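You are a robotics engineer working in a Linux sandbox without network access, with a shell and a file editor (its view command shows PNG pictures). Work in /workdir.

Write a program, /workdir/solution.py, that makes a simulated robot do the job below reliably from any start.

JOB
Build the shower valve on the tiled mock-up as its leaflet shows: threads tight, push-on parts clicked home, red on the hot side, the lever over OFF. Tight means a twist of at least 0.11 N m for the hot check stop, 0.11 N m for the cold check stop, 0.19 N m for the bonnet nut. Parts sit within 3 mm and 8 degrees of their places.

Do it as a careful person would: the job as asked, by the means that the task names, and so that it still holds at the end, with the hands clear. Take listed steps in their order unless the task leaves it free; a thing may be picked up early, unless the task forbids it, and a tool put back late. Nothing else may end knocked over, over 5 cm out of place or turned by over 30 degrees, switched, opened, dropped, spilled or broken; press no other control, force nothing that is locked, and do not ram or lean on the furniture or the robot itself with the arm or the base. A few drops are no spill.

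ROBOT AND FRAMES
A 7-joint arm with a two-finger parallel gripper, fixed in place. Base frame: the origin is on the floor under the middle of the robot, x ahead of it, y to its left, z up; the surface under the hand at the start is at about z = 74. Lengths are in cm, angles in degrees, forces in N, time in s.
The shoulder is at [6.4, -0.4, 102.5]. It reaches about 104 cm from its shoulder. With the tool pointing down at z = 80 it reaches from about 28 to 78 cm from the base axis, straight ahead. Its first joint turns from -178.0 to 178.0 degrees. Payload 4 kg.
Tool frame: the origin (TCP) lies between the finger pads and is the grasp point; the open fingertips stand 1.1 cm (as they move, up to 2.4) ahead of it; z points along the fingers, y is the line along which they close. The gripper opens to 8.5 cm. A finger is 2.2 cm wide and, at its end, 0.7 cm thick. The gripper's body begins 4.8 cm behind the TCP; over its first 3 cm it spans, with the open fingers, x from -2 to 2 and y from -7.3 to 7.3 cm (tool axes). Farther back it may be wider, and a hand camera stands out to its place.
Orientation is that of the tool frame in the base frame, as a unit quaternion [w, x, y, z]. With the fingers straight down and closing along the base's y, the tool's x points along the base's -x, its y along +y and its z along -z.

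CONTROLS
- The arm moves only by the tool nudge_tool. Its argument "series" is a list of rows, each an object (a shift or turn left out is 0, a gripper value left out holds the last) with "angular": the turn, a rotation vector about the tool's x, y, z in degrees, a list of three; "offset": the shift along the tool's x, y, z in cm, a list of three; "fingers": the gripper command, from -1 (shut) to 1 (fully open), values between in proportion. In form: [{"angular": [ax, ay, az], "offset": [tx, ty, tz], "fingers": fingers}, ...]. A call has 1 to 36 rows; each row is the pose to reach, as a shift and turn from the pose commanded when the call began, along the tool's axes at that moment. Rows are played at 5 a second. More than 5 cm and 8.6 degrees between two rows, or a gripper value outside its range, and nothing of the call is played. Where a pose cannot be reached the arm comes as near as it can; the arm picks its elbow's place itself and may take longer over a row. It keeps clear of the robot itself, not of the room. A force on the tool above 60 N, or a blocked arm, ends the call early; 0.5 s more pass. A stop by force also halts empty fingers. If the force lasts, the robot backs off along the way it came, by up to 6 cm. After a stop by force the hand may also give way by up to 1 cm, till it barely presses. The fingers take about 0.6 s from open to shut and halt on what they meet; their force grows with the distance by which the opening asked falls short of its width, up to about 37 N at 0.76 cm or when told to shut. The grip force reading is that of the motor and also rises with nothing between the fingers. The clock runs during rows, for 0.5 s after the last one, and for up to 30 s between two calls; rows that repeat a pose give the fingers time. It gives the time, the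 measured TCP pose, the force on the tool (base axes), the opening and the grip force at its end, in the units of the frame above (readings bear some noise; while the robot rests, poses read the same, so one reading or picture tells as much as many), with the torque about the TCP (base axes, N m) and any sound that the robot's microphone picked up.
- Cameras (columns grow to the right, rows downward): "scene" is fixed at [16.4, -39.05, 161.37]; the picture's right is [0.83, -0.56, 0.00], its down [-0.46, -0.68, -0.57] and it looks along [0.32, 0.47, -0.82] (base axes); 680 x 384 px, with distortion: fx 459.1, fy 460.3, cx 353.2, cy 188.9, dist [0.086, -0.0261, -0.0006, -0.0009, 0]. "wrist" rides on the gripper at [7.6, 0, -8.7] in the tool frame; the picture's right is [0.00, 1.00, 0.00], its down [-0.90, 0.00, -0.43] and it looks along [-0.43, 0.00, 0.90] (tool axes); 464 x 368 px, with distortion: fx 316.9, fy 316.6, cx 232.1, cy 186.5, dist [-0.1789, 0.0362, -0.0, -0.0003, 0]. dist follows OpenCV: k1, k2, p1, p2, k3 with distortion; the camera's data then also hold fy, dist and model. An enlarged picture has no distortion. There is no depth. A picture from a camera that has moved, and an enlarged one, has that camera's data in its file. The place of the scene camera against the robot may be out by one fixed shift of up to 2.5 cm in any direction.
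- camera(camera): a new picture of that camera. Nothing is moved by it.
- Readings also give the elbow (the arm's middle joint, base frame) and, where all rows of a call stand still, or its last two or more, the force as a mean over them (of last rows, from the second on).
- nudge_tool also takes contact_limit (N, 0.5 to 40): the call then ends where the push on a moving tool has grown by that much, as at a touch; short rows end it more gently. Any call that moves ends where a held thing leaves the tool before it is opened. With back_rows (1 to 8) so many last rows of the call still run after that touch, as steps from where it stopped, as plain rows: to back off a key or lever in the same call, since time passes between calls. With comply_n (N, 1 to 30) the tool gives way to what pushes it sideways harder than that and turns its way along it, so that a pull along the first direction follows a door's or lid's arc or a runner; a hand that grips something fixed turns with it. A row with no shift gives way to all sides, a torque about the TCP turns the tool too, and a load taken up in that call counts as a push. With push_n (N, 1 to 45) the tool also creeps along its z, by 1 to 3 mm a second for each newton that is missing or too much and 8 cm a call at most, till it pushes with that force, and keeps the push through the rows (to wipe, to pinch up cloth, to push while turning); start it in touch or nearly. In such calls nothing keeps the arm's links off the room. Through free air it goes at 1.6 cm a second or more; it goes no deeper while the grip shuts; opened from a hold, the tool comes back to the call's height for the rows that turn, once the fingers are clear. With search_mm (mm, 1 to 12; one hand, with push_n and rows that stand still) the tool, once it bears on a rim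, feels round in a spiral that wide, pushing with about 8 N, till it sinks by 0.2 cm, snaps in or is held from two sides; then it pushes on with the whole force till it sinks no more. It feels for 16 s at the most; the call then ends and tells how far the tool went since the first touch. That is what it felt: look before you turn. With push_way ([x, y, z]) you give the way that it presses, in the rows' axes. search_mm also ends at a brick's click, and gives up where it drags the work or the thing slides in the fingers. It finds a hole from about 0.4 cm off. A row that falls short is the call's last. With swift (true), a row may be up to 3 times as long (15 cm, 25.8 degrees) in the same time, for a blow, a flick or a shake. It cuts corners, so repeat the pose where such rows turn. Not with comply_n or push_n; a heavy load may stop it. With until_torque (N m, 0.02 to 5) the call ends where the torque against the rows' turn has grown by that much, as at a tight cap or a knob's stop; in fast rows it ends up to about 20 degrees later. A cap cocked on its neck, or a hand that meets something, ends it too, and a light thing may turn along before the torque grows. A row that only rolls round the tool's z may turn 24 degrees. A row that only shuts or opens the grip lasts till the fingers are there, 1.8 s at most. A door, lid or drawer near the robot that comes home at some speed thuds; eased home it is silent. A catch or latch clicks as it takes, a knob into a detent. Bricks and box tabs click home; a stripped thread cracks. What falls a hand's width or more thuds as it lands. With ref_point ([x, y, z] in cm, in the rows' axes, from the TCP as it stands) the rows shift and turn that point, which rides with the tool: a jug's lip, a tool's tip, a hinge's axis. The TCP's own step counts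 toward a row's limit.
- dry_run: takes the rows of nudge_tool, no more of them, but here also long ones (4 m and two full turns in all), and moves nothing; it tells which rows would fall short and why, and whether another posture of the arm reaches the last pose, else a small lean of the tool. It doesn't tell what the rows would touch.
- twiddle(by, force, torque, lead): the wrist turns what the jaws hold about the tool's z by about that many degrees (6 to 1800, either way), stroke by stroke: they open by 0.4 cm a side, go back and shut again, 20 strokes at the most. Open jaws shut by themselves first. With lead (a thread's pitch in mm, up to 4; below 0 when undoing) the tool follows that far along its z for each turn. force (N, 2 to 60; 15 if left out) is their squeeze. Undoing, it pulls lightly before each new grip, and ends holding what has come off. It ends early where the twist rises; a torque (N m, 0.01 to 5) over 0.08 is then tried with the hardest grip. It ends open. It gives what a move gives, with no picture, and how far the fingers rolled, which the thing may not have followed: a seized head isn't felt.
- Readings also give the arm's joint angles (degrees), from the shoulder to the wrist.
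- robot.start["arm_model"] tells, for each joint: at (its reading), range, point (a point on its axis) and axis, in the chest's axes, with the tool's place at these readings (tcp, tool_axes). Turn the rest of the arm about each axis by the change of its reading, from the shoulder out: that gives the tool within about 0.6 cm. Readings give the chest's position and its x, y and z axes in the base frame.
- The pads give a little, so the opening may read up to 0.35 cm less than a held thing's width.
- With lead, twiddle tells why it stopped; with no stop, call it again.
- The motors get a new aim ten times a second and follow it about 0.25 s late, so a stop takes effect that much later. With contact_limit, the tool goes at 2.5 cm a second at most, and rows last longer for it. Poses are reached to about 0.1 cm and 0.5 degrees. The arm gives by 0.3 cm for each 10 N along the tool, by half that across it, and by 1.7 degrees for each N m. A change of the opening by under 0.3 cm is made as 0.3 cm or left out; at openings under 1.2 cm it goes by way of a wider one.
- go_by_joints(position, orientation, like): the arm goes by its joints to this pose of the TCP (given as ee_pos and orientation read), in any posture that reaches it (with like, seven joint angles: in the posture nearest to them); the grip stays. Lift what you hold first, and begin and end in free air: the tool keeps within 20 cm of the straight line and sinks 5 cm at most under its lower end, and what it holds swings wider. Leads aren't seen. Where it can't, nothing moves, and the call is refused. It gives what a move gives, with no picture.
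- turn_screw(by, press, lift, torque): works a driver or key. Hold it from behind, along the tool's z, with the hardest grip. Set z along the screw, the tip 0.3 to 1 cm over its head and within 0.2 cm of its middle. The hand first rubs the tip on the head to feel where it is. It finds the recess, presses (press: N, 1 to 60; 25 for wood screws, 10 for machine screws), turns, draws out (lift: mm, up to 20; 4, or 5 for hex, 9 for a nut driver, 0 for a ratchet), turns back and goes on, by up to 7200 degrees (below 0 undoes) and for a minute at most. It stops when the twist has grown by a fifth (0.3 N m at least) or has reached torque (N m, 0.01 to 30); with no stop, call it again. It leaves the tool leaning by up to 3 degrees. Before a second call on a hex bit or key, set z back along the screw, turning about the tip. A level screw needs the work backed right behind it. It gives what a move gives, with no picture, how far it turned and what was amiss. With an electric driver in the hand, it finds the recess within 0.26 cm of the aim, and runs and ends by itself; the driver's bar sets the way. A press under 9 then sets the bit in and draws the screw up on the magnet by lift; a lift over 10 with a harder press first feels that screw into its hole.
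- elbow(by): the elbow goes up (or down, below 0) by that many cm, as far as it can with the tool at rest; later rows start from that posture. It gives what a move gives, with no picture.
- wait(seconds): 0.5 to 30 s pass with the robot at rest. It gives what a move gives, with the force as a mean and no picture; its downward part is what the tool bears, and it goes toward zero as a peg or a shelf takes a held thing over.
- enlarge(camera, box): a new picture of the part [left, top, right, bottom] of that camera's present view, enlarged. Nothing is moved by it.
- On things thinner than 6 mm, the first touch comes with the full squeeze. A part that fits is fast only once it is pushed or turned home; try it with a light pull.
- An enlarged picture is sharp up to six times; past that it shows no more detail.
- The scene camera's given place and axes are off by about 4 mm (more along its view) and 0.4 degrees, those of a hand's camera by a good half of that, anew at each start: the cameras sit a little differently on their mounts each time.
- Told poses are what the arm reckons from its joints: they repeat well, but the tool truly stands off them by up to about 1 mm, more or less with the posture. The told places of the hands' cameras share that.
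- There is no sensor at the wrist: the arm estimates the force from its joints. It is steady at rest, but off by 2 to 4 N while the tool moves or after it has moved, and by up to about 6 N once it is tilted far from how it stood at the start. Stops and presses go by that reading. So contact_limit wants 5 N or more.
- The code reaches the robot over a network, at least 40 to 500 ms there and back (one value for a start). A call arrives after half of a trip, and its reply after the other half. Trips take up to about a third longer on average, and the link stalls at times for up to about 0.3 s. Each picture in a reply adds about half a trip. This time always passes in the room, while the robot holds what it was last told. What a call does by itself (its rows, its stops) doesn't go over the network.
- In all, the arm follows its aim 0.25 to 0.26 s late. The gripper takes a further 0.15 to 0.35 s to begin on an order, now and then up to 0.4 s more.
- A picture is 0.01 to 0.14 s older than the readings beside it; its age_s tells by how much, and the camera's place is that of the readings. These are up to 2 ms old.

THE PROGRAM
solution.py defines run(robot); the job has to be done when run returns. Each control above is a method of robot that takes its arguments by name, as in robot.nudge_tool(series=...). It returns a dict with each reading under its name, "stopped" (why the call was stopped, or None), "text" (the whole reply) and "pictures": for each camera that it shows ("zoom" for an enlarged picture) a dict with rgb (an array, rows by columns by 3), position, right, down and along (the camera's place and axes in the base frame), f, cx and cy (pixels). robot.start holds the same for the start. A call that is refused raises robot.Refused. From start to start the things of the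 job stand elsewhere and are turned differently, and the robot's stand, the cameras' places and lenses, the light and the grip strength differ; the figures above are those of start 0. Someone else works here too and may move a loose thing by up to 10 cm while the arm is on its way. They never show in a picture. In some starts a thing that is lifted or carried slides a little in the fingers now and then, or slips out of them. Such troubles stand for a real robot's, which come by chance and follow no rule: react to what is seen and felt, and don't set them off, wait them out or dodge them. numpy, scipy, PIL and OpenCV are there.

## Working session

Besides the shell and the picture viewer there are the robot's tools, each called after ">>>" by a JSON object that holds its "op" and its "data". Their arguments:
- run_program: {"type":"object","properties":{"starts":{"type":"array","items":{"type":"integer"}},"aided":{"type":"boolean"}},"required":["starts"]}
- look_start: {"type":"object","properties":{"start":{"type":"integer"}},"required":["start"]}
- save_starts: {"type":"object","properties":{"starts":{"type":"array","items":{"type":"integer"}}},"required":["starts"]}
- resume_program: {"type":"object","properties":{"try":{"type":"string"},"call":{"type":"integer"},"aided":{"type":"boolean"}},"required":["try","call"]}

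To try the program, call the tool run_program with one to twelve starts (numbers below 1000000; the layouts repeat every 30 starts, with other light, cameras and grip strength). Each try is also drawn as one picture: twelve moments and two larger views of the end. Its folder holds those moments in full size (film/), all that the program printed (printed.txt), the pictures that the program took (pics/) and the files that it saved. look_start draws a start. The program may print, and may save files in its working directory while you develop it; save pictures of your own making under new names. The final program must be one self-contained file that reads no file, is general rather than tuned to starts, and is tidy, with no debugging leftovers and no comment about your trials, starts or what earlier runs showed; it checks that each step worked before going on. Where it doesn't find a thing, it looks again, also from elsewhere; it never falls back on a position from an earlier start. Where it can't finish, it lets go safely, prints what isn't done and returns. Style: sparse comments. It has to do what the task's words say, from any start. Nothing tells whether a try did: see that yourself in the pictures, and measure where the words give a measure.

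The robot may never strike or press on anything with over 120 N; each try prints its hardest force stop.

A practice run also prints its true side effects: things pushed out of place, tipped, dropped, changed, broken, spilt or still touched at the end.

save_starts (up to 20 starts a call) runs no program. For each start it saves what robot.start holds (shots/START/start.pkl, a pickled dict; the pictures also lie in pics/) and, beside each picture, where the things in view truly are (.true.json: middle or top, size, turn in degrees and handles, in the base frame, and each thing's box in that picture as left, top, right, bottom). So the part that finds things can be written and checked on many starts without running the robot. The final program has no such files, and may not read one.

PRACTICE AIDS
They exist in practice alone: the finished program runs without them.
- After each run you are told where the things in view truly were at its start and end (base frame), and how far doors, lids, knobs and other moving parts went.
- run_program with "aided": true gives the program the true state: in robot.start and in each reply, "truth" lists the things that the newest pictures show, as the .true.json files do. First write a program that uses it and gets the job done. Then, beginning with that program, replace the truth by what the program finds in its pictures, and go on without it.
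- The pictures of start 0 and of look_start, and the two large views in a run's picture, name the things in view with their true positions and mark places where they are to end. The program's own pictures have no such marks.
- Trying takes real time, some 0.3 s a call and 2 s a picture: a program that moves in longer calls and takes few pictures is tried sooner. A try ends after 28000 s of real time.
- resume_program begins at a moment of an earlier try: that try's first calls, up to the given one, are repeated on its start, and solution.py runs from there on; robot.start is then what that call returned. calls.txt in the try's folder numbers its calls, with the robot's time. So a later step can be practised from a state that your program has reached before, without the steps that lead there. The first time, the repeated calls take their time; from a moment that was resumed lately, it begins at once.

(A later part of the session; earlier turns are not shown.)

```bash
cd /workdir && cat src/d_arm.py src/e_site.py
```

```text
# ---------------------------------------------------------------- the arm

def hand_balls(width):
    """Balls (x, y, z, radius) in the tool frame that stand for the hand; the first twelve are the fingertips."""
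    tip, half = fingertip(width), width / 2
    ends = [(x, s * (half + y), tip, 0) for s in (1, -1) for x in (-1.1, 0, 1.1) for y in (0, 0.75)]
    outline = [(0.8, half + 0.4, tip - 1.2, 0.3), (0.7, half + 1.0, tip - 1.4, 0.4), (0.7, half + 1.1, tip - 2.4, 0.5),
               (0.7, half + 1.2, tip - 3.5, 0.7), (1.0, half + 1.5, tip - 5, 1.0), (1.0, 3.9 + 0.28 * width, -5.2, 1.0),
               (0.8, 5.4 + 0.1 * width, -7.2, 1.1), (0.8, 5.0, -9.5, 1.4)]
    links = [(sx * x, sy * y, z, r) for x, y, z, r in outline for sx in (1, -1) for sy in (1, -1)]
    body = [(0, y, -6.8, 2) for y in (-2, 0, 2)] + [(0, 0, z, 4) for z in (-10, -13)]
    wrist = [(0, 0, z, 4.8) for z in (-17, -22, -27, -32)]
    fittings = [(8.3, 0, -10.4, 2), (5.5, 0, -12, 1.3), (6, 2.5, -16.5, 2.5), (6, -2.5, -16.5, 2.5), (-4.3, 0, -11, 2.2)]
    return np.array(ends + links + body + wrist + fittings, float)


def moved(balls, p, R):
    return np.column_stack([balls[:, :3] @ R.T + p, balls[:, 3]])


def block(middle, yaw, half_u, half_v, radius, top):
    """Something in the way, as a rounded box that stands on the bench."""
    return [middle[0], middle[1], *heading(yaw)[:2], half_u, half_v, radius, top]


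def plan_gaps(points, blocks):
    x, y, c, s, half_u, half_v, radius, _ = blocks.T
    dx, dy = points[..., 0, None] - x, points[..., 1, None] - y
    u, v = abs(dx * c + dy * s) - half_u, abs(dy * c - dx * s) - half_v
    return np.hypot(np.maximum(u, 0), np.maximum(v, 0)) + np.minimum(np.maximum(u, v), 0) - radius


def clearances(balls, blocks):
    """The least gap to each block."""
    side, over = plan_gaps(balls, blocks), balls[:, 2, None] - blocks[:, 7]
    gaps = np.hypot(np.maximum(side, 0), np.maximum(over, 0)) + np.minimum(np.maximum(side, over), 0)
    return (gaps - balls[:, 3, None]).min(0)


def lift_needed(balls, blocks, margin):
    """How far the balls have to rise to keep this margin to everything."""
    side, room = np.maximum(plan_gaps(balls, blocks), 0), balls[:, 3, None] + margin
    tops = np.where(side < room, blocks[:, 7] + np.sqrt(np.maximum(room ** 2 - side ** 2, 0)), 0)
    return (np.maximum(tops.max(1), BENCH + room[:, 0]) - balls[:, 2]).max()


class Arm:
    def __init__(self, robot):
        self.robot, self.reply = robot, robot.start
        self.reach = Reach(robot.start)
        self.p, self.R = self.measured()
        self.shift, self.error = np.zeros(3), np.zeros(6)
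        self.load = None
        self.held_width = 0.0
        self.sounds = ""
        self.tile, self.mockup = np.zeros(3), np.array([block(np.zeros(2), 0, 0, 0, 0, 0)])
        self.lens = View(robot.start["pictures"]["wrist"])

    @property
    def width(self):
        return min(max(self.reply["gripper_width"], 0), 8.5)

    def measured(self):
        w, *xyz = self.reply["orientation"]
        return np.array(self.reply["ee_pos"]), Rotation.from_quat([*xyz, w]).as_matrix()

    def call(self, name, **arguments):
        try:
            self.reply = getattr(self.robot, name)(**arguments)
        except self.robot.Refused as refusal:
            raise Trouble(f"{name} was refused: {refusal}") from refusal
        self.sounds += " ".join(line for line in self.reply["text"].splitlines() if line.startswith("heard"))
        log_call(self, name, arguments)  # DBG
        if self.reply["stopped"] or name == "twiddle" or "push_n" in arguments or "out of reach" in self.reply["text"]:
            self.p, self.R = self.measured()
        if self.load is not None and ("left the tool" in str(self.reply["stopped"]) or self.width < self.held_width - 0.7):
            self.load = None
            raise Dropped("the part slipped out of the fingers")
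        return self.reply

    def play(self, poses, **options):
        """Runs through the poses; tells whether a touch that was asked for ended it."""
        while poses:
            count = min(len(poses), 36)
            turns = [rotvec(self.R.T @ R) for _, R in poses[:count]]
            count = next((i + 1 for i, w in enumerate(turns) if np.linalg.norm(w) > 150), count)
            rows = [{"offset": (self.R.T @ (p - self.p)).tolist(), "angular": w.tolist()}
                    for (p, _), w in zip(poses[:count], turns)]
            before = self.p, self.R
            self.p, self.R = poses[count - 1]
            try:
                reply = self.call("nudge_tool", series=rows, **options)
            except Trouble as trouble:
                if not isinstance(trouble, Dropped):
                    self.p, self.R = before
                raise
            if reply["stopped"]:
                if "contact_limit" in options and "as much as was asked" in reply["stopped"]:
                    return True
                if "left the tool" in reply["stopped"]:
                    return self.line(*poses[-1], step=1, **options)
                raise Trouble(reply["stopped"])
            if np.linalg.norm(self.measured()[0] - poses[count - 1][0]) > 0.4:
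                self.p, self.R = self.measured()
                if "out of reach" in reply["text"] and np.linalg.norm(self.p - poses[count - 1][0]) > 1:
                    raise Trouble("the arm fell short of its aim")
            poses = poses[count:]
        return False

    def line(self, p, R=None, step=2.5, rest=0, **options):
        R = self.R if R is None else R
        w = rotvec(R @ self.R.T)
        count = max(1, math.ceil(max(np.linalg.norm(p - self.p) / step, np.linalg.norm(w) / 7)))
        poses = [(self.p + s * (p - self.p), turn(w, s) @ self.R) for s in np.arange(1, count + 1) / count]
        return self.play(poses + poses[-1:] * rest, **options)

    def touch(self, p, step=0.4, force=7):
        return self.line(p, step=step, contact_limit=force)

    def rise(self, z):
        """Straight up; after a push the arm first has to give back what it gave."""
        for _ in range(2):
            if self.p[2] < z - 0.1:
                self.line(at_height(self.p, z), step=1.2)

    def settle(self, p, R):
        """Goes to a pose close by and takes out what the arm misses it by."""
        self.line(p, R, step=1, rest=1)
        for _ in range(2):
            self.p, self.R = self.measured()
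            if np.linalg.norm((self.p - p)[:2]) < 0.05 and np.linalg.norm(rotvec(self.R.T @ R)) < 0.4:
                break
            self.line(p, R, rest=1)

    def fingers(self, width):
        self.call("nudge_tool", series=[{"fingers": float(np.clip(width / 4.25 - 1, -1, 1))}])

    def release(self, width):
        self.load = None
        self.fingers(width)

    def balls(self):
        hand = hand_balls(self.width)
        return hand if self.load is None else np.vstack([hand, np.pad(self.load.hull, ((0, 0), (0, 1)))])

    def route(self, start, goal, blocks, margin):
        """Poses round the shoulder from start to goal, lifted over what is in the way; None if out of reach."""
        reach, balls = self.reach, self.balls()
        ends = np.array([[reach.azimuth(p), reach.radius(p), p[2], *hand_angles(R)] for p, R in (start, goal)])
        ends[:, 3] = wrap(ends[:, 3] - ends[:, 0])
        if start[0] is self.p:
            ends[0, 3] += 360 * round((self.reply["joint angles"][6] - ends[0, 3]) / 360)
        span = abs(ends[1] - ends[0])
        count = 2 + int(max(np.linalg.norm(goal[0] - start[0]) / 2, (span[0] + span[3:].sum()) / 7))
        poses, lifts = [], []
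        for azimuth, radius, z, roll, tilt, bank in np.linspace(*ends, count):
            poses.append((at_height(reach.shoulder + radius * heading(azimuth), z), hand_axes(azimuth + roll, tilt, bank)))
            lifts.append(max(0, lift_needed(moved(balls, *poses[-1]), blocks, margin)))
        index = np.arange(count)
        lifts = (np.array(lifts) - 1.5 * np.maximum(abs(index - index[:, None]) - 2, 0)).max(1)
        poses = [(p + UP * lift, R) for (p, R), lift in zip(poses, lifts)]
        if min(reach.room(*pose) for pose in poses[1:]) < min(-3, reach.room(*start) - 3):
            return None
        return poses + [goal]

    def travel(self, p, R, blocks, margin=2.0):
        here, goal = (self.p, self.R), (p, R)
        poses = self.route(here, goal, blocks, margin)
        for radius, z in itertools.product((50, 42), (max(p[2], self.p[2]), 96)):
            if poses is None:
                azimuth = (self.reach.azimuth(p) + self.reach.azimuth(self.p)) / 2
                via = at_height(self.reach.shoulder + radius * heading(azimuth), z), hand_axes(azimuth)
                first, second = self.route(here, via, blocks, margin), self.route(via, goal, blocks, margin)
                poses = first and second and first[:-1] + second
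        if poses is None:
            raise Trouble("there is no way there")
        self.play(resampled([here] + poses, 3 if self.load is None else 1.8) + [goal])
        if abs(self.reply["joint angles"][2]) > 25:
            self.call("elbow", by=30)

    def untangle(self):
        """Brings the arm into the posture that the plans count on."""
        wanted = self.reach.joints(self.p, self.R)
        if abs(wanted[0] - self.reply["joint angles"][0]) > 90:
            self.call("go_by_joints", position=self.reply["ee_pos"], orientation=self.reply["orientation"], like=wanted.tolist())
            self.p, self.R = self.measured()

    def look(self, p=None, size=None):
        """A picture of the hand camera: all of it, or enlarged to show this size round a point."""
        if p is None:
            picture = self.robot.camera(camera="wrist")["pictures"]["wrist"]
        else:
            self.lens.origin, self.lens.axes = self.p + self.R @ LENS, self.R @ LENS_AXES
            half = self.lens.size * np.clip(size / self.lens.pixel(p) / self.lens.size[1], 1 / 6, 1) / 2
            middle = np.clip(self.lens.project(p), half, self.lens.size - half)
            box = np.r_[middle - half, middle + half].round().astype(int).tolist()
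            picture = self.robot.enlarge(camera="wrist", box=box)["pictures"]["zoom"]
        view = View(picture).mount(self.shift, self.error)
        view.reading, view.opening, view.tile, view.mockup = self.measured()[0], self.width, self.tile, self.mockup
        log_view(self, view, picture)  # DBG
        return view


def resampled(poses, step):
    """The same way in even steps that a row may take."""
    turns = [rotvec(b[1] @ a[1].T) for a, b in zip(poses, poses[1:])]
    lengths = [max(np.linalg.norm(b[0] - a[0]) / step, np.linalg.norm(w) / 7.5, 1e-6)
               for a, b, w in zip(poses, poses[1:], turns)]
    marks = np.r_[0, np.cumsum(lengths)]
    rows = []
    for mark in np.linspace(0, marks[-1], math.ceil(marks[-1]) + 1)[1:]:
        i = min(np.searchsorted(marks, mark) - 1, len(turns) - 1)
        share = (mark - marks[i]) / lengths[i]
        rows.append((poses[i][0] + share * (poses[i + 1][0] - poses[i][0]), turn(turns[i], share) @ poses[i][1]))
    return rows


def camera_pose(target, distance, yaw, tilt):
    """The hand's pose from which the camera looks straight at the target."""
    R = hand_axes(yaw, tilt)
    return target - R @ (LENS + LENS_AXES[:, 2] * distance), R


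# ---------------------------------------------------------------- the bench and plans on it

class Site:
    """What is known of the bench. The mock-up's axes: u toward the leaflet, v toward HOT."""

    def __init__(self, middle, yaw):
        self.middle, self.yaw = middle, yaw
        self.leaflet = None
        self.loose, self.built = {}, {}

    def at(self, u, v, z=BENCH):
        return at_height(self.middle + u * heading(self.yaw) + v * heading(self.yaw + 90), z)

    def seat(self, kind, foot):
        return Part(kind, self.at(0, kind.side, TILE + foot), turn(UP, self.yaw + 180))

    @property
    def mockup(self):
        return np.array([block(self.middle, self.yaw, TILE_HALF, TILE_HALF, 0, TILE)])

    def blocks(self, but=None):
        foot, yaw = self.leaflet or (self.at(TILE_HALF + 2, 0), self.yaw)
        half = LEAFLET_HALF + (1.5 if self.leaflet else 8)
        rows = [block(foot + heading(yaw) * LEAFLET_RUN * (1 + share) / 2, yaw, LEAFLET_RUN * (1 - share) / 2 + 0.3, half, 0,
                      BENCH + LEAFLET_RISE * (share + 1 / 20)) for share in np.arange(20) / 20]
        rows += [*self.mockup, block(self.middle, self.yaw, 1, TILE_HALF + 2.2, 0, TILE - 1.5),
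                 block(self.middle, 0, 0, 0, 2.1, TILE + 1.2), block(self.at(0, AREA_HOT + 30), self.yaw, 25, 30, 0, BENCH + 10)]
        parts = [part for part in (*self.loose.values(), *self.built.values()) if part.kind is not but]
        return np.vstack([rows] + [part.blocks for part in parts])

    def levels(self):
        plate = self.built.get(PLATE) or self.loose.get(PLATE)
        return [BENCH, TILE] + ([plate.p[2] + 2.0] if plate else [])

    def open_at(self, level, but):
        """A test for the places where a part could rest at this level."""
        blocks = self.blocks(but)
        higher, under = blocks[blocks[:, 7] > level + 0.3], blocks[abs(blocks[:, 7] - level) <= 0.3]

        def test(points):
            coarse = points[::3, ::3]
            free = (plan_gaps(coarse, higher) > 0).all(-1) & ((level == BENCH) | (plan_gaps(coarse, under) < 0).any(-1))
            return free.repeat(3, 0).repeat(3, 1)[:points.shape[0], :points.shape[1]]

        return test


def strain(reach, p, R, balls, blocks, margin=1.2):
    """How awkward a pose of the hand is; infinite where it is out of reach or hits something."""
    room = reach.room(p, R)
    if room < 0:
        return math.inf
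    balls = moved(balls, p, R)
    gaps = clearances(balls, blocks)
    if gaps.min() < 0.08 or (balls[:, 2] - balls[:, 3]).min() < BENCH + 0.1:
        return math.inf
    roll = wrap(hand_angles(R)[0] - reach.azimuth(p))
    return 0.004 * max(25 - room, 0) ** 2 + 2 * (np.maximum(1 - gaps / margin, 0) ** 2).sum() + 0.002 * abs(roll)


def lean_cost(tilt):
    """Leaning costs more with the camera on the low side."""
    return abs(tilt) / 30 + (tilt / (80 if tilt > 0 else 50)) ** 2


def vantage(reach, site, target, distance, along=None):
    """A pose of the open hand from which the camera sees the target: from above, or slanting along a way."""
    blocks, balls, poses = site.blocks(), hand_balls(8.5), []
    for yaw, tilt, extra in itertools.product(range(0, 360, 20), (-10, 0, 12, 25, 38, 50, 62), (0, 6)):
        p, R = camera_pose(target, distance + extra, site.yaw + yaw, tilt)
        sight = R @ LENS_AXES[:, 2]
        line = np.pad(target - np.outer(np.linspace(3, distance, 20), sight), ((0, 0), (0, 1)))
        hidden = target[2] < TILE and clearances(line, site.mockup).min() < 1.5
        slant = math.degrees(math.acos(min(-sight[2], 1)))
        wish = abs(slant - 15) / 25 if along is None else 5 * abs(abs(sight @ along) - 0.6)
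        poses.append((wish + 3 * hidden + extra / 10, p, R))
    best = (math.inf,)
    for cost, p, R in sorted(poses, key=lambda pose: pose[0]):
        if cost < best[0]:
            best = min(best, (cost + strain(reach, p, R, balls, blocks, 3), p, R), key=lambda pose: pose[0])
    if len(best) == 1:
        raise Trouble("there is no place to look from")
    return best[1:]


@dataclass
class Grasp:
    p: np.ndarray
    R: np.ndarray
    held: Part       # in the hand's axes
    width: float
    opening: float
    away: np.ndarray  # the way out


def hold(line, width, opening, limits):
    """Where in the hand the middle of a line to be gripped lies best, and how good that is.

    The fingertips stay beyond each limit, a plane given by its normal and its level from that middle.
    """
    tip = fingertip(width)
    across, depth = (a.ravel() for a in np.meshgrid(np.linspace(-1.2, 1.2, 25), np.arange(-0.9, 1.6, 0.05)))
    places = np.column_stack([across, 0 * across, tip - depth])
    points = places[:, None] + np.linspace(-0.5, 0.5, 21)[:, None] * line
    length = ((abs(points[..., 0]) < 1.05) & (points[..., 2] < tip - 0.05)).mean(1) * np.linalg.norm(line)
    tips = np.vstack([hand_balls(w)[:12, :3] for w in (width, opening)])
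    free = length > 0.25
    for normal, level in limits:
        free &= (tips @ normal).min() - places @ normal >= level
    merit = np.where(free, np.minimum(length, 1.7) - 0.2 * abs(across) + 0.05 * depth, -math.inf)
    return places[merit.argmax()], merit.max()


def grasps(part, limit):
    """Ways to take the part that keep the fingertips beyond a plane in its axes, with their costs, the cheapest first."""
    kind, lying, rows = part.kind, abs(part.axis[2]) < 0.9, []
    grips = [(*grip, False) for grip in kind.grips]
    if lying and kind.height < 6 and not kind.keyed and limit[0][2] < 0.5:
        grips.append((0, kind.height, kind.height, True))
    banks = (0, 8, -8, 15, -15, 22, -22, 28, -28) if lying or kind.keyed else (0,)
    tilts = (0, 8, -8, 16, -16, 24, -24, 32, -32, 40, -40, 48, -48, 55, 62)
    for (rank, (low, high, width, ends)), tilt, bank, spare in itertools.product(enumerate(grips), tilts, banks, (1.5, 0.7)):
        middle, known = part.p + part.axis * (low + high) / 2, {}
        for yaw in bearing(part.axis) + 90 * ends + np.array([0, 180]) if lying else range(0, 360, 10):
            R, level = hand_axes(yaw, tilt, bank), hand_axes(yaw, tilt)
            axes = level.T @ part.squared_to(level).R
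            key = yaw if lying else 0
            if key not in known:
                line = axes[:, 0] * kind.radius if ends else axes[:, 2] * (high - low)
                limits = [(R[2], part.hull[:, 2].min() + 0.2 - middle[2]), (axes @ limit[0], limit[1] - limit[0][2] * (low + high) / 2)]
                limits += [(axes[:, 2], (low - high) / 2)] * (width < kind.width / 2)
                known[key] = hold(line, width, width + spare, limits)
            place, merit = known[key]
            if merit > -math.inf and not (ends and bank):
                held = Part(kind, place - axes[:, 2] * (low + high) / 2, axes)
                cost = lean_cost(tilt) + abs(bank) / 8 + rank + (spare < 1) + 2 - merit
                rows.append((cost, Grasp(middle - R @ place, R, held, width, width + spare, R @ level[2])))
    return sorted(rows, key=lambda row: row[0])


def hand_for(held, goal):
    R = goal.R @ held.R.T
    return goal.p - R @ held.p, R


def setting(reach, site, held, width, rest):
    """The best goal for the held part, on its seat or, with a rest, on a free spot of the bench: its cost and the goal."""
    kind = held.kind
    blocks, balls, best = site.blocks(kind), hand_balls(width + 0.8), (math.inf, None)
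    if rest:
        spots = np.array([site.at(u, v) for u in range(-26, 9, 3) for v in range(-38, 33, 3)])
        gaps = np.minimum(plan_gaps(spots, blocks).min(1) - kind.span / 2, 7)
        costs = [abs(reach.radius(spot) - 56) / 8 + np.linalg.norm(spot - site.middle) / 20 for spot in spots] - gaps
        goals = [kind.resting(rest, spots[i], 0, BENCH) for i in np.argsort(costs)[:4] if gaps[i] > 1]
    else:
        goals = [site.seat(kind, kind.entry)]
    for goal, spin in itertools.product(goals, [0] if kind.keyed and not rest else range(0, 360, 15)):
        goal = goal.shifted(0, UP * spin)
        p, R = hand_for(held, goal)
        if abs(R[2, 1]) < 0.1 and R[2, 2] < 0.05 and reach.room(p + UP * 7, R) > 0:
            radial = abs(goal.axis @ heading(reach.azimuth(goal.p)))
            cost = strain(reach, p, R, balls, blocks) + lean_cost(hand_angles(R)[1]) + 3 * radial
            best = min(best, (cost, goal), key=lambda row: row[0])
    return best


def plan_move(reach, site, part):
    """How to take the part, and how to set it down on the bench first where it cannot go straight to its seat."""
    kind, upright, lying = part.kind, (0, 0), (90, 0)
    blocks = np.vstack([site.blocks(kind), *(row for body in kind.bodies[1:] for row in body.blocks(part.p, part.R))])
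    ways = [None, upright] if part.axis[2] > 0.7 else [None, upright, lying] if part.axis[2] > -0.7 else [lying]
    best = (math.inf,)
    for rank, rest in enumerate(ways):
        resting, known = rest and kind.resting(rest, np.zeros(3), 0, 0), {}
        if best[0] < 7 * rank:
            break
        for cost, grasp in grasps(part, (resting.R[2], 0.2 - resting.p[2]) if rest else (UP, kind.floor)):
            cost += 7 * rank
            if cost < best[0] and reach.room(grasp.p + 4 * grasp.away, grasp.R) > 0:
                cost += strain(reach, grasp.p, grasp.R, np.vstack([hand_balls(grasp.opening), hand_balls(grasp.width)]), blocks)
                if cost < best[0]:
                    key = tuple(np.r_[grasp.held.R.ravel(), grasp.held.p].round(1))
                    if key not in known:
                        known[key] = setting(reach, site, grasp.held, grasp.width, rest)[0]
                    best = min(best, (cost + known[key], grasp, rest), key=lambda row: row[0])
    if len(best) == 1:
        raise Trouble("the hand cannot take it where it lies")
    return best[1:]
```

```bash
cd /workdir && cat src/f_job.py; cat dev/dbg.py; cat dev/show.sh
```

```text
# ---------------------------------------------------------------- the job

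SEARCH_ORDER = [PLATE, CARTRIDGE, NUT, RING, HOT_STOP, COLD_STOP, SPLINE, CAP, SLEEVE, LEVER]
SURVEY = [(8, -30), (-22, -30), (-22, -2), (-20, 26), (10, 26), (8, -3)]
WIDER_SURVEY = [(-8, 34), (-8, 10), (-32, 12), (-32, -16), (-8, -18), (-8, -46), (20, -40), (16, -14), (18, 14), (22, 36)]
GOOD = 0.33


class Job:
    def __init__(self, robot):
        self.robot, self.arm = robot, Arm(robot)
        self.reach = self.arm.reach
        self.site = None
        self.doubted = []

    def go(self, p, R, margin=2.0):
        held = self.arm.load and self.arm.load.kind
        self.arm.travel(p, R, self.site.blocks(held), margin)

    def view_of(self, target, distance, size=None, along=None):
        if self.arm.width < 8.2:
            self.arm.fingers(8.5)
        self.go(*vantage(self.reach, self.site, target, distance, along))
        return self.arm.look(target, size) if size else self.arm.look()

    # -------- finding things

    def find_mockup(self):
        arm, scene = self.arm, View(self.robot.start["pictures"]["scene"])
        arm.line(at_height(arm.p, max(arm.p[2], 103)))
        arm.untangle()
        score, middle, yaw = spot_mockup(scene)
        aims = [middle] * int(score > 0.5) + [at_height(self.reach.shoulder + 58 * heading(a), TILE) for a in (0, -45, 45)]
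        for aim in aims:
            arm.travel(*camera_pose(aim, 34, self.reach.azimuth(aim) + 90, 0), arm.mockup)
            score, middle, yaw = spot_mockup(arm.look())
            if score > 0.6:
                try:
                    return self.calibrate(middle, yaw)
                except Trouble as trouble:
                    print(trouble)
        raise GiveUp("the mock-up was not found")

    def calibrate(self, middle, yaw):
        arm, site, views = self.arm, Site(middle, yaw), []
        self.site = site
        for u, v, distance, roll, tilt in [(0, 0, 26, 90, 0), (1, 9, 15, 90, 0), (1, -9, 15, 90, 0), (-4, -14, 36, 0, 20),
                                           (0, 0, 24, 0, 0), (-4, 14, 36, 0, 20), (1, 9, 15, -90, 0), (1, -9, 15, -90, 0)]:
            self.go(*camera_pose(site.at(u, v, TILE), distance, yaw + roll, tilt))
            TAG[0] = "calib"  # DBG
            views.append(arm.look())
        site.middle, site.yaw, arm.shift, arm.error = fit_mockup(views, middle, yaw)
        pickle.dump((site.middle, site.yaw, arm.shift, arm.error), open("mock.pkl", "wb"))  # DBG
        spots = np.array([site.at(u, v, TILE) for u in (-6, 6) for v in (-6, -3, 3, 6)])
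        arm.tile = np.median([sample(view.log, view.project(spots)) for view in views[3:6]], axis=(0, 1))
        arm.mockup = site.mockup

    def candidates(self, view, kind, rests, levels):
        found = [part for level in levels for rest in rests
                 for part in sightings(view, kind, rest, level, self.site.open_at(level, kind))]
        return [part for part in found
                if not any(old.kind is kind and np.linalg.norm(old.middle - part.middle) < 1.5 for old in self.doubted)]

    def survey(self):
        """Looks over the bench and notes the leaflet and each part's likeliest place."""
        site, views = self.site, []
        for u, v in SURVEY:
            TAG[0] = "survey"  # DBG
            views.append(self.overview(site.at(u, v)))
        site.leaflet = find_leaflet(views, site.middle, site.yaw)
        for kind in SEARCH_ORDER:
            found = [part for view in views for part in self.candidates(view, kind, kind.rests[:1], [BENCH])]
            backing = [sum(other.score ** 2 for other in found if np.linalg.norm(other.middle - part.middle) < 1) * part.score
                       for part in found]
            if found and max(part.score for part in found) > 0.25:
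                site.loose[kind] = found[np.argmax(backing)]
            log_part("survey", kind, site.loose.get(kind))  # DBG

    def overview(self, target):
        p, R = camera_pose(target, 42, self.site.yaw, LENS_TILT)
        if strain(self.reach, p, R, hand_balls(8.5), self.site.blocks(), 3) > 2:
            return self.view_of(target, 38)
        if self.arm.width < 8.2:
            self.arm.fingers(8.5)
        self.go(p, R)
        return self.arm.look()

    def inspect(self, guess):
        """A close look at where the part should be; gives it as it rests there, or None."""
        kind, level = guess.kind, min(self.site.levels(), key=lambda z: abs(z - guess.hull[:, 2].min()))
        for _ in range(2):
            lying = abs(guess.axis[2]) < 0.5
            TAG[0] = "inspect " + kind.name  # DBG
            view = self.view_of(guess.middle, max(20, 1.7 * kind.span), kind.span + 5, guess.axis if lying else None)
            found = self.candidates(view, kind, kind.rests, [level]) + [match_resting(view, guess, 0.6)]
            part = max(found, key=lambda fit: fit.score)
            if abs(part.axis[2]) < 0.5 and not kind.keyed:
                found.append(match_resting(view, part.shifted(0, UP * 180), 0.3))
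                part = max(found, key=lambda fit: fit.score)
            log_part("inspect", kind, part, found)  # DBG
            if part.score < GOOD:
                return None
            if np.linalg.norm(part.middle - guess.middle) < 2 and (abs(part.axis[2]) > 0.5 or abs(part.axis @ guess.axis) > 0.8):
                break
            guess = part
        return part

    def locate(self, kind, near=None):
        """Finds the part: where it was last, then round about there, then all over the bench."""
        site = self.site
        last = site.loose.get(kind)
        part = last and self.inspect(last)
        if not part:
            site.loose.pop(kind, None)
            self.doubted = [last] if last else []
            near = last.middle if last else near if near is not None else site.middle
            aims = [at_height(near, BENCH)] + sorted((site.at(u, v) for u, v in SURVEY), key=lambda p: np.linalg.norm(p - near))
            aims += sorted((site.at(u, v) for u, v in WIDER_SURVEY), key=lambda p: np.linalg.norm(p - near))
            part = self.search(kind, aims)
        site.loose[kind] = part
        return part

    def search(self, kind, aims):
        weak = []
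        for aim in aims:
            try:
                TAG[0] = "search " + kind.name  # DBG
                found = self.candidates(self.overview(aim), kind, kind.rests, self.site.levels())
                for guess in sorted(found, key=lambda fit: -fit.score)[:2]:
                    log_part("sight", kind, guess)  # DBG
                    if guess.score > GOOD and not any(np.linalg.norm(old.middle - guess.middle) < 1.5 for old in self.doubted):
                        part = self.inspect(guess)
                        if part:
                            return part
                        self.doubted.append(guess)
            except Trouble as trouble:
                print(f"looking for the {kind.name}: {trouble}")
                self.back_off()
        raise GiveUp(f"the {kind.name} was not found")

    # -------- moving parts

    def pick(self, part):
        """Takes the part; tells how it is to be set down first, if it cannot go straight to its seat."""
        arm, kind = self.arm, part.kind
        for _ in range(3):
            grasp, rest = plan_move(self.reach, self.site, part)
            tips = moved(hand_balls(grasp.opening), grasp.p, grasp.R)[:12, 2].min()
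            back = grasp.away * (part.hull[:, 2].max() + 1.2 - tips) / grasp.away[2]
            self.go(grasp.p + back, grasp.R, margin=1.0)
            arm.fingers(grasp.opening)
            TAG[0] = "hover " + kind.name  # DBG
            seen = match_resting(arm.look(part.middle, kind.span + 3), part, 0.8)
            log_part("hover", kind, seen)  # DBG
            if seen.score < 0.6 * GOOD + 0.2 * part.score:
                raise Trouble("it is not where it was")
            self.site.loose[kind] = seen
            swing = turn(UP, bearing(seen.axis) - bearing(part.axis) if abs(part.axis[2]) < 0.9 else 0)
            p, R = seen.middle + swing @ (grasp.p - part.middle), swing @ grasp.R
            shift, part = np.abs(seen.hull - part.hull).max(), seen
            if shift < 0.6:
                break
        arm.settle(p + back, R)
        if arm.touch(p, step=0.5):
            raise Trouble("the fingers met something on their way down")
        arm.settle(p, R)
        arm.fingers(0)
        if abs(arm.width - grasp.width + 0.05) > 0.35:
            raise Trouble(f"the jaws closed to {arm.width:.1f} cm")
        arm.load, arm.held_width = grasp.held, arm.width
        if kind.keyed:
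            spin = angle_about(grasp.held.axis, grasp.held.R[:, 0], part.into(p, R).R[:, 0])
            arm.load = grasp.held.shifted(0, grasp.held.axis * spin)
        arm.line(arm.p + UP * 2.5, step=0.8)
        del self.site.loose[kind]
        return rest

    def see_load(self):
        """Measures how the part sits in the fingers."""
        arm, held = self.arm, self.arm.load
        TAG[0] = "held " + held.kind.name  # DBG
        view = arm.look(held.out_of(arm.p, arm.R).middle, held.kind.span + 3.5)
        part, spin = held.out_of(*view.tool), 10 * held.kind.keyed * abs(held.axis[2])
        seen = match(view, part, (0.3, 0.1, 0.3, 0, 3, spin), view.tool[1])
        wide = match(view, part, (1.5, 0.1, 1.8, 0, 35, spin), view.tool[1], starts=5)
        log_held(held, seen.into(*view.tool), wide.into(*view.tool))  # DBG
        seen = wide if wide.score > seen.score + 0.04 else seen
        if seen.score < 0.25:
            return False
        arm.load = seen.into(*view.tool)
        return True

    def lower(self, goal, clear):
        """Brings the held part over the goal, its foot at the height clear, and lowers it till it touches."""
        arm = self.arm
        p, R = hand_for(arm.load, goal)
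        arm.settle(p + UP * (clear - goal.p[2]), R)
        arm.touch(p - UP * 0.3, step=0.3)
        return arm.load.out_of(*arm.measured()).p[2] - goal.p[2]

    def let_go(self):
        arm = self.arm
        part = arm.load.out_of(*arm.measured())
        arm.release(arm.held_width + 0.9)
        return part

    def set_down(self, rest):
        arm = self.arm
        self.see_load()
        goal = setting(self.reach, self.site, arm.load, arm.held_width, rest)[1]
        if goal is None:
            goal = setting(self.reach, self.site, arm.load, arm.held_width, (90, 0))[1]
        if goal is None:
            raise Trouble("there is no place to set it down")
        p, R = hand_for(arm.load, goal)
        self.go(p + UP * 2, R)
        self.see_load()
        self.lower(goal, goal.p[2] + 2)
        self.site.loose[goal.kind] = goal
        self.let_go()
        arm.line(arm.p + UP * (goal.kind.height + 1), step=1.5)

    def set_in(self):
        """Sets the held part on its seat; False if the hand holds it in a way that does not allow that."""
        arm, site, kind = self.arm, self.site, self.arm.load.kind
        clear = max([TILE + 1.2] + [part.hull[:, 2].max() for part in site.built.values()]) + 1.0
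        goal = setting(self.reach, site, arm.load, arm.held_width, None)[1]
        for attempt in range(3):
            for _ in range(3):
                if goal is None:
                    return False
                p, R = hand_for(arm.load, goal)
                self.go(p + UP * (clear - goal.p[2]), R, margin=0.9)
                before = arm.load
                self.see_load()
                if np.abs(arm.load.hull - before.hull).max() < 0.35:
                    break
                goal = setting(self.reach, site, arm.load, arm.held_width, None)[1]
            short = self.lower(goal, clear)
            print("DBG short", round(short, 2), arm.sounds)
            if short > 0.35:
                still = [{"offset": [0, 0, 0]}] * 3
                arm.call("nudge_tool", series=still, push_n=12, search_mm=3, push_way=(-arm.R[2]).tolist())
                short = arm.load.out_of(*arm.measured()).p[2] - goal.p[2]
                print("DBG searched", round(short, 2), arm.sounds)
            if short <= 0.35:
                site.built[kind] = site.seat(kind, kind.entry)
                self.let_go()
                return True
            arm.rise(arm.p[2] + clear - goal.p[2] - short)
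        return False

    def stand_over(self, kind, opening, tips):
        """Brings the upright hand over the seated part, its fingertips at this height when at this opening."""
        arm, site = self.arm, self.site
        top = max(part.hull[:, 2].max() for part in site.built.values())
        p = at_height(site.seat(kind, 0).p, tips + fingertip(opening))
        blocks = np.vstack([site.blocks(kind), *(row for body in kind.bodies[1:] for row in body.blocks(site.built[kind].p, site.built[kind].R))])
        now = hand_angles(arm.R)[0]
        yaw = min(now + np.arange(-180, 180, 15), key=lambda a: abs(a - now) / 200 + strain(
            self.reach, p, hand_axes(a), hand_balls(opening), blocks))
        return p, hand_axes(yaw), top

    def tighten(self, kind):
        arm, site = self.arm, self.site
        p, R, top = self.stand_over(kind, kind.width, TILE + kind.entry + kind.floor + 0.3)
        if np.linalg.norm(rotvec(R @ arm.R.T)) > 6:
            arm.rise(top + 3.2)
            self.go(at_height(p, top + 3.2), R, margin=0.8)
            arm.settle(at_height(p, top + 3.2), R)
            if arm.touch(p, step=0.5):
                raise Trouble("the fingers met something on their way down")
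        arm.settle(p, R)
        for _ in range(4):
            reply = arm.call("twiddle", by=1500, lead=1.5, torque=kind.torque)
            print("DBG twiddle", round(p[2] - arm.p[2], 2), reply["stopped"], reply["text"].splitlines()[-1][:200])
            if reply["stopped"]:
                break
        arm.rise(top + 3.2)
        if "rose to the torque" not in str(reply["stopped"]):
            raise Trouble("it did not come tight")

    def press(self, kind, force):
        """Bears on the seated part with the fingertips; gives the height of its foot over the tile."""
        arm, (opening, height) = self.arm, kind.press
        p, R, top = self.stand_over(kind, opening, TILE + kind.entry + height + 0.6)
        hover = at_height(p, top + 3.2)
        arm.rise(hover[2])
        self.go(hover, R, margin=0.5)
        arm.fingers(opening)
        arm.settle(hover, R)
        tip = fingertip(arm.width)
        if not arm.touch(at_height(p, TILE + kind.home + height + tip - 0.5), step=0.3):
            arm.rise(hover[2])
            raise Trouble("it is not on its seat")
        print("DBG touch", round(arm.measured()[0][2] - tip - height - TILE, 2), end=" ")
        for push in range(15, force + 1, 10):
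            if "snap" not in arm.sounds:
                arm.call("nudge_tool", series=[{"offset": [0, 0, 0]}] * 6, push_n=push)
                print("DBG push", push, round(arm.measured()[0][2] - tip - height - TILE, 2), arm.sounds, end=" ")
        foot = arm.measured()[0][2] - tip - height - TILE
        print("DBG foot", round(foot, 2))
        arm.rise(hover[2])
        return foot

    def fasten(self, kind):
        if kind.torque:
            self.tighten(kind)
        foot = self.press(kind, 0 if kind.torque else 45)
        self.site.built[kind] = self.site.seat(kind, foot)
        TAG[0] = "built " + kind.name  # DBG
        self.arm.fingers(8.5); self.arm.look(self.site.built[kind].middle, kind.span + 4)  # DBG

    def back_off(self):
        arm = self.arm
        arm.p, arm.R = arm.measured()
        if arm.load is None and 0.5 < arm.width < 7:
            arm.fingers(arm.width + 1)
        arm.line(arm.p + UP * 5, step=1.5)

    def install(self, kind):
        near = None
        for _ in range(8):
            try:
                self.arm.sounds = ""
                rest = self.pick(self.locate(kind, near))
                if rest is None and self.set_in():
                    return self.fasten(kind)
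                self.set_down(rest or (0, 0))
            except Trouble as trouble:
                print(f"{kind.name}: {trouble}")
                near = self.arm.measured()[0]
                if self.arm.load is not None:
                    raise GiveUp("trouble with a held part")
                self.site.built.pop(kind, None)
                self.back_off()
        raise GiveUp(f"the {kind.name} would not go in")


def run(robot):
    robot = Spy(robot)  # DBG
    job = Job(robot)
    try:
        job.find_mockup()
        job.survey()
        for kind in STEPS:
            print("DBG ==", kind.name, job.arm.reply["time_s"])
            job.install(kind)
    except (GiveUp, Trouble) as reason:
        print("Stopped:", reason)


import pickle, time
LOG = {"views": [], "calls": []}
def trace(*a):
    with open('trace.txt', 'a') as f: print(*a, file=f)
def log_call(arm, name, arguments):
    r = arm.reply
    ex = [l[:260] for l in r['text'].split('\n') if not l.startswith(('time_s','ee_pos','orientation','contact_force','torque','gripper_w','grip_force','joint','elbow','chest','mean force'))]
    a = {k: v for k, v in arguments.items() if k not in ('series', 'position', 'orientation', 'like', 'push_way')}
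    trace(' ', r['time_s'], name[:5], len(arguments.get('series', [])), a or '', r['ee_pos'], np.round(hand_angles(arm.measured()[1]), 1).tolist(), 'F', r['contact_force'], 'w', r['gripper_width'], 'j', np.round(r['joint angles']).astype(int).tolist(), ex or '')
TAG = [None]
LAST = {}
def log_view(arm, view, picture):
    held = arm.load and (arm.load.kind.name, arm.load.p, arm.load.R)
    rec = dict(picture={k: v for k, v in picture.items() if k != 'rgb'}, png=cv2.imencode('.png', picture['rgb'])[1], reading=view.reading, opening=view.opening, shift=arm.shift, error=arm.error, tag=TAG[0], truth=LAST.get('truth'), t=arm.reply['time_s'], held=held, tile=arm.tile)
    with open('views.pkl', 'ab') as f: pickle.dump(rec, f)
    LOG['views'].append(0)
    trace('  view', len(LOG['views']) - 1, TAG[0])
def true_of(kind):
    for t in LAST.get('all', {}).values():
        if t['name'].endswith(kind.name): return t
def log_part(what, kind, part, found=()):
    t = true_of(kind); s = ''
    if part:
        with open('fits.pkl', 'ab') as f: pickle.dump((len(LOG['views']) - 1, what, kind.name, part.p, part.R, part.score), f)
        s = f"{part.score:.2f} at {part.middle.round(2)} tip {math.degrees(math.acos(np.clip(part.axis[2], -1, 1))):.0f} yaw {bearing(part.R[:, 0] if kind.keyed else part.axis):.0f}"
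        s += ' others ' + str(sorted({(round(f.score, 2), round(float(f.axis[2])), round(bearing(f.axis) / 30) * 30 * (abs(f.axis[2]) < .5).item()) for f in found}, reverse=True)[1:4]) if found else ''
    trace('*', what, kind.name, s, '| true', t and (t['centre'], t['yaw'], t['tilt']))
def log_held(held, *fits):
    for f in fits:
        with open('fits.pkl', 'ab') as g: pickle.dump((len(LOG['views']) - 1, 'held', f.kind.name, f.p, f.R, f.score), g)
    t = true_of(held.kind)
    trace('* held', held.kind.name, *[f"{f.score:.2f} d {(f.middle - held.middle).round(2)} w {rotvec(f.R @ held.R.T).round(1)}" for f in fits], '| true', t and (t['centre'], t['yaw'], t['tilt']))
class Spy:
    def __init__(s, robot): s._r = robot; s.start = robot.start; s.Refused = robot.Refused; s._note(robot.start)
    def _note(s, r):
        LAST['truth'] = r.get('truth')
        for t in r.get('truth') or []: LAST.setdefault('all', {})[t['name']] = t
    def __getattr__(s, n):
        f = getattr(s._r, n)
        def g(**k):
            r = f(**k)
            if r.get('pictures'): s._note(r)
            return r
        return g
_print = print
def print(*a, **k):
    if 'file' not in k:
        trace('#', *a)
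        if str(a[0]).startswith('DBG'): return
    _print(*a, **k)
#!/bin/bash
# show.sh run 'from' 'to' [lines]
sed -n "/$2/,/$3/p" runs/$1/trace.txt | sed -e 's/; the commanded pose.*//' -e 's/the force on the tool changed by as much as was asked/TOUCH/' -e "s/'contact_limit'/cl/" -e 's/out of reach, approached as far as the arm can/OOR/' -e 's/, /,/g' | cut -c1-220 | head -${4:-60}
```

View /workdir/start0/pics/000_scene.png

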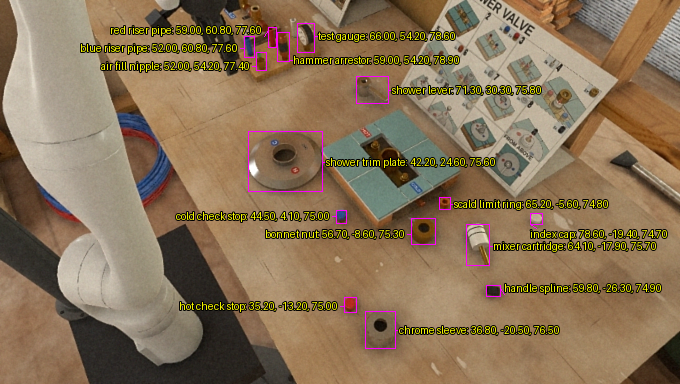

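```bash
cd /workdir && ls runs pics | head -100; cat dev/sv.py dev/fitdims.py dev/data.py dev/f2.py; cat shots/0/pics/000_scene.true.json | head -80
```

```text
pics:
m.png
m2.png

runs:
002_start0
003_start0
004_start0
005_start0
006_start0
007_start0
008_start0
009_start0
010_start0
011_start0
011_start11
012_start1
012_start2
012_start3
012_start4
012_start5
012_start6
012_start7
012_start8
013_start0
013_start11
014_start0
014_start11
015_start0
015_start1
015_start11
015_start2
016_start0
016_start1
016_start11
016_start2
017_start0
017_start1
018_start0
# sv.py cols scale run:view[,view..] ...   (+ for overlay of the logged fit)
import sys; sys.path.insert(0,'/workdir/dev')
from tr import *
def fits(r):
    out = []
    try:
        with open(r + '/fits.pkl', 'rb') as f:
            while True: out.append(pickle.load(f))
    except (EOFError, FileNotFoundError): return out
if __name__ == '__main__':
    L = load_src(); tiles = []; kinds = {k.name: k for k in L.STEPS}
    for a in sys.argv[3:]:
        r, ids = a.split(':'); r = 'runs/' + r; recs = records(r); F = fits(r)
        for i in ids.split(','):
            over = i.endswith('+'); i = int(i.strip('+')); v = view_of(L, recs[i]); sc = float(sys.argv[2]) * 464 / v.rgb.shape[1]
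            im = cv2.resize(v.rgb.astype(np.uint8), None, fx=sc, fy=sc, interpolation=cv2.INTER_AREA if sc < 1 else cv2.INTER_CUBIC)
            if over:
                for f in [f for f in F if f[0] == i][-1:]:
                    part = L.Part(kinds[f[2]], f[3], f[4])
                    if f[1] == 'held': part = part.out_of(*v.tool)
                    draw(L, v, part, sc, im)
            cv2.putText(im, f'{i} {recs[i]["tag"]}', (3, 12), 0, 0.4, (255, 255, 0), 1); tiles.append(im)
    save('pics/m.png', tiles, int(sys.argv[1]))
# joint fit of profile corners and poses
import sys; sys.path.insert(0,'/workdir/dev')
from sv import *
from scipy.optimize import least_squares
np.set_printoptions(precision=3, suppress=True, linewidth=200)
L = load_src(); kinds = {k.name: k for k in L.STEPS}
def gather(runs, names, skip=()):
    out = []
    for r in runs:
        r = 'runs/' + r; recs = records(r); mid, yaw, *_ = pickle.load(open(r + '/mock.pkl', 'rb')); done = set()
        for i, what, name, p, R, score in fits(r):
            if name in names and what in ('inspect', 'hover', 'around') and score > 0.25 and i not in done and (r[5:], i) not in skip:
                done.add(i); v = view_of(L, recs[i]); v.tile = recs[i]['tile']; v.mockup = np.array([L.block(mid, yaw, 11, 11, 0, L.TILE)]); v.name = f'{r[5:]}:{i}'
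                out.append([v, L.Part(kinds[name], p, R)])
    return out
def offsets(v, edges, tangents, pixel, reach):
    _, smooth, grain = v.field(0.015 / pixel)
    uv, normals = v.normals(edges, tangents); steps = np.linspace(-reach, reach, 33)
    slope = np.linalg.norm(np.gradient(L.sample(smooth, uv[:, None] + steps[:, None] / pixel * normals[:, None]), steps / pixel, axis=1), axis=-1)
    crest = (slope >= np.roll(slope, 1, 1)) & (slope >= np.roll(slope, -1, 1)) & (abs(steps) < reach)
    merit = crest * slope / (slope + 2 * grain) * np.exp(-(steps / reach) ** 2 * 1.5)
    off, h = L.peak(slope * (abs(np.arange(33) - merit.argmax(1)[:, None]) <= 1), steps)
    return uv, normals, off, h ** 2 / (h ** 2 + 4 * grain ** 2)
def fit(data, fixed, reaches=(.2, .15, .12, .1, .08, .06, .06), prior=0.15):
    kind = data[0][1].kind; C0 = kind.bodies[0].corners.copy(); C = C0.copy(); n = len(C); paints = kind.bodies[0].paints
    for reach in reaches:
        rows, rhs, W = [], [], []
        for k, (v, part) in enumerate(data):
            e, t, *_ = L.visible(v, part); pixel = v.pixel(part.middle)
            uv, nor, off, trust = offsets(v, e, t, pixel, reach)
            loc = (e - part.p) @ part.R; rh = np.column_stack([np.hypot(loc[:, 0], loc[:, 1]), loc[:, 2]])
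            runs = np.roll(C, -1, 0) - C
            s = np.clip(((rh[:, None] - C) * runs).sum(-1) / np.maximum((runs ** 2).sum(1), 1e-9), 0, 1)
            d = np.linalg.norm(rh[:, None] - C - s[..., None] * runs, axis=-1); j = d.argmin(1); s = s[np.arange(len(j)), j]; own = d.min(1) < 1e-4
            eff = lambda m: ((v.project(e + 0.01 * m) - uv) * nor).sum(1) * pixel * 100
            rad = eff(L.unit(loc * [1, 1, 0]) @ part.R.T); ax = eff(part.axis)
            J = np.zeros((len(e), 2 * n + 4 * len(data))); I = np.arange(len(e))
            for jj, w in ((j, 1 - s), ((j + 1) % n, s)):
                J[I, 2 * jj] += w * rad * own; J[I, 2 * jj + 1] += w * ax * own
            for a, m in enumerate([np.eye(3)[0], np.eye(3)[1], L.UP, np.cross(np.radians(L.UP), e - part.middle)]): J[:, 2 * n + 4 * k + a] = eff(m)
            rows.append(J); rhs.append(off); W.append(trust * min(1, .03 / pixel))
        J, b, W = np.vstack(rows), np.concatenate(rhs), np.concatenate(W)
        P = np.r_[np.full(2 * n, (0.03 / prior) ** 2 * 4), np.tile([1e-3, 1e-3, 1e3, 1e-4], len(data))]
        for i, a in fixed: P[2 * (i % n) + a] = 1e7
        P[:2 * n:2][C0[:, 0] == 0] = 1e7
        x = np.zeros(J.shape[1]); tot = np.r_[(C - C0).ravel(), np.zeros(4 * len(data))]
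        for _ in range(6):
            w = W / (1 + ((J @ x - b) / (reach / 3)) ** 2)
            H = J.T * w @ J + np.diag(P); x = np.linalg.solve(H, J.T @ (w * b) - P * tot)
        C = C + x[:2 * n].reshape(-1, 2)
        for kk in {d[1].kind for d in data}: kk.bodies[0] = L.Lathe([(*c, p) for c, p in zip(C, kk.bodies[0].paints)])
        for k, d in enumerate(data):
            m = x[2 * n + 4 * k:][:4]; d[1] = d[1].shifted(m[:3] * [1, 1, 0], L.UP * m[3])
    sd = np.sqrt(np.diag(np.linalg.inv(H)))[:2 * n].reshape(-1, 2) * 0.03
    print(kind.name, len(data), 'views')
    for c0, c, s in zip(C0, C, sd): print('  ', c0, '->', c, '+-', s)
    return data
def show(data, step=1, cols=4):
    tiles = []
    for v, part in data[::step][:16]:
        sc = .8 * 464 / v.rgb.shape[1]; im = draw(L, v, part, sc); cv2.putText(im, v.name, (3, 12), 0, 0.4, (255, 255, 0), 1); tiles.append(im)
    save('pics/m.png', tiles, cols)
RUNS = ['015_start0', '015_start1', '015_start11', '015_start2', '016_start0', '016_start1', '016_start2', '017_start0', '017_start1']
if __name__ == '__main__':
    fit(gather(RUNS, ['hot check stop', 'cold check stop']), [(3, 1), (2, 1)])
    fit(gather(RUNS, ['mixer cartridge']), [(0, 1), (1, 1)])
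    fit(gather(RUNS, ['bonnet nut']), [(0, 1), (1, 1)])
    fit(gather(RUNS, ['scald limit ring']), [(1, 1), (2, 1)])
    fit(gather(RUNS, ['chrome sleeve'], [('016_start0', 35), ('016_start0', 36)]), [(0, 1), (1, 1)])
    fit(gather(RUNS, ['handle spline']), [(3, 1), (4, 1)])
import pickle, glob, sys, os, numpy as np, cv2
def load_src(extra=()):
    import types
    code = ''.join(open(f).read() for f in sorted(glob.glob('/workdir/src/*.py')) + list(extra))
    open('/tmp/lib_all.py', 'w').write(code)
    sys.path.insert(0, '/tmp'); import importlib, lib_all; importlib.reload(lib_all)
    return lib_all
def records(folder):
    out = []
    with open(os.path.join(folder, 'views.pkl'), 'rb') as f:
        while True:
            try: out.append(pickle.load(f))
            except EOFError: return out
def view_of(L, rec):
    pic = dict(rec['picture']); pic['rgb'] = cv2.imdecode(rec['png'], cv2.IMREAD_UNCHANGED)
    v = L.View(pic).mount(rec['shift'], rec['error']); v.reading = rec['reading']; v.opening = rec['opening']; v.rec = rec
    return v
def save(name, tiles, cols):
    h = max(t.shape[0] for t in tiles); w = max(t.shape[1] for t in tiles)
    rows = -(-len(tiles) // cols); im = np.zeros((rows * h, cols * w, 3), np.uint8)
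    for i, t in enumerate(tiles):
        if t.ndim == 2: t = np.dstack([t] * 3)
        im[i // cols * h:i // cols * h + t.shape[0], i % cols * w:i % cols * w + t.shape[1]] = t
    cv2.imwrite(name, im[..., ::-1])
import sys; sys.path.insert(0,'/workdir/dev')
from fitdims import *
a = fit(gather(RUNS, ['trim plate']), [(0, 1), (1, 1)], (.4, .3, .2, .2, .15, .1, .1), 0.4)
b = fit(gather(RUNS, ['lever']), [(1, 1), (2, 1)], (.2, .2, .15, .1, .1))
c = gather(RUNS, ['index cap'])
for d in c:
    if d[0].name in ('016_start0:58', '016_start0:59'): d[1] = L.match_resting(d[0], L.CAP.resting((180, 0), d[1].middle, 0, 74), 0.4)
c = fit(c, [(0, 1), (1, 1)], (.1, .08, .06, .05, .05, .04))
show(a[:6] + b[:4] + c[:6])
{"time_s": 0.0, "things": [{"name": "scald limit ring", "centre": [65.2, -5.6, 74.8], "size": [2.1, 2.1, 1.6], "yaw": 154.0, "tilt": 0, "foot_top_z": [74.0, 75.6], "box": [439, 197, 450, 209]}, {"name": "chrome sleeve", "centre": [36.8, -20.5, 76.5], "size": [5.3, 5.3, 5.0], "yaw": 81.0, "tilt": 0, "foot_top_z": [74.0, 79.0], "box": [365, 311, 395, 348]}, {"name": "shower trim plate", "centre": [42.2, 24.6, 75.6], "size": [17.0, 17.0, 3.3], "yaw": 90.0, "tilt": 0, "foot_top_z": [74.0, 77.3], "box": [248, 131, 322, 191]}, {"name": "hot check stop", "centre": [35.2, -13.2, 75.0], "size": [2.1, 2.1, 2.0], "yaw": 112.0, "tilt": 0, "foot_top_z": [74.0, 76.0], "box": [344, 297, 356, 312]}, {"name": "cold check stop", "centre": [44.5, 4.1, 75.0], "size": [2.1, 2.1, 2.0], "yaw": -56.0, "tilt": 0, "foot_top_z": [74.0, 76.0], "box": [336, 210, 346, 223]}, {"name": "mixer cartridge", "centre": [64.1, -17.9, 75.7], "size": [3.5, 3.5, 8.5], "yaw": -116.0, "tilt": 90, "foot_top_z": [74.0, 77.5], "box": [466, 224, 489, 265]}, {"name": "bonnet nut", "centre": [56.7, -8.6, 75.3], "size":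 [4.7, 4.7, 2.7], "yaw": 31.0, "tilt": 0, "foot_top_z": [74.0, 76.7], "box": [411, 218, 435, 244]}, {"name": "handle spline", "centre": [59.8, -26.3, 74.9], "size": [1.8, 1.8, 2.2], "yaw": 137.0, "tilt": 90, "foot_top_z": [74.0, 75.8], "box": [486, 285, 500, 296]}, {"name": "shower lever", "centre": [71.3, 30.3, 75.8], "size": [4.0, 10.5, 3.6], "yaw": 8.0, "tilt": 0, "foot_top_z": [74.0, 77.6], "box": [356, 76, 388, 103]}, {"name": "index cap", "centre": [78.6, -19.4, 74.7], "size": [2.2, 2.2, 1.5], "yaw": 144.0, "tilt": 0, "foot_top_z": [74.0, 75.5], "box": [530, 213, 542, 224]}, {"name": "air fill nipple", "centre": [52.0, 54.2, 77.4], "size": [2.5, 2.2, 6.9], "yaw": -90.0, "tilt": 0, "foot_top_z": [74.0, 80.9], "box": [256, 52, 266, 70]}, {"name": "hammer arrestor", "centre": [59.0, 54.2, 78.9], "size": [2.6, 2.6, 9.8], "yaw": -90.0, "tilt": 0, "foot_top_z": [74.0, 83.8], "box": [277, 32, 289, 61]}, {"name": "blue riser pipe", "centre": [52.0, 60.8, 77.6], "size": [1.6, 1.6, 7.2], "yaw": -90.0, "tilt": 0, "foot_top_z": [74.0, 81.2], "box": [244, 36, 254, 57]}, {"name": "test gauge", "centre": [66.0, 54.2, 78.6], "size": [5.2, 2.2, 9.2], "yaw": -90.0, "tilt": 0, "foot_top_z": [74.0, 83.2], "box": [297, 23, 314, 52]}, {"name": "red riser pipe", "centre": [59.0, 60.8, 77.6], "size": [1.6, 1.6, 7.2], "yaw": -90.0, "tilt": 0, "foot_top_z": [74.0, 81.2], "box": [268, 27, 276, 47]}]}
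```

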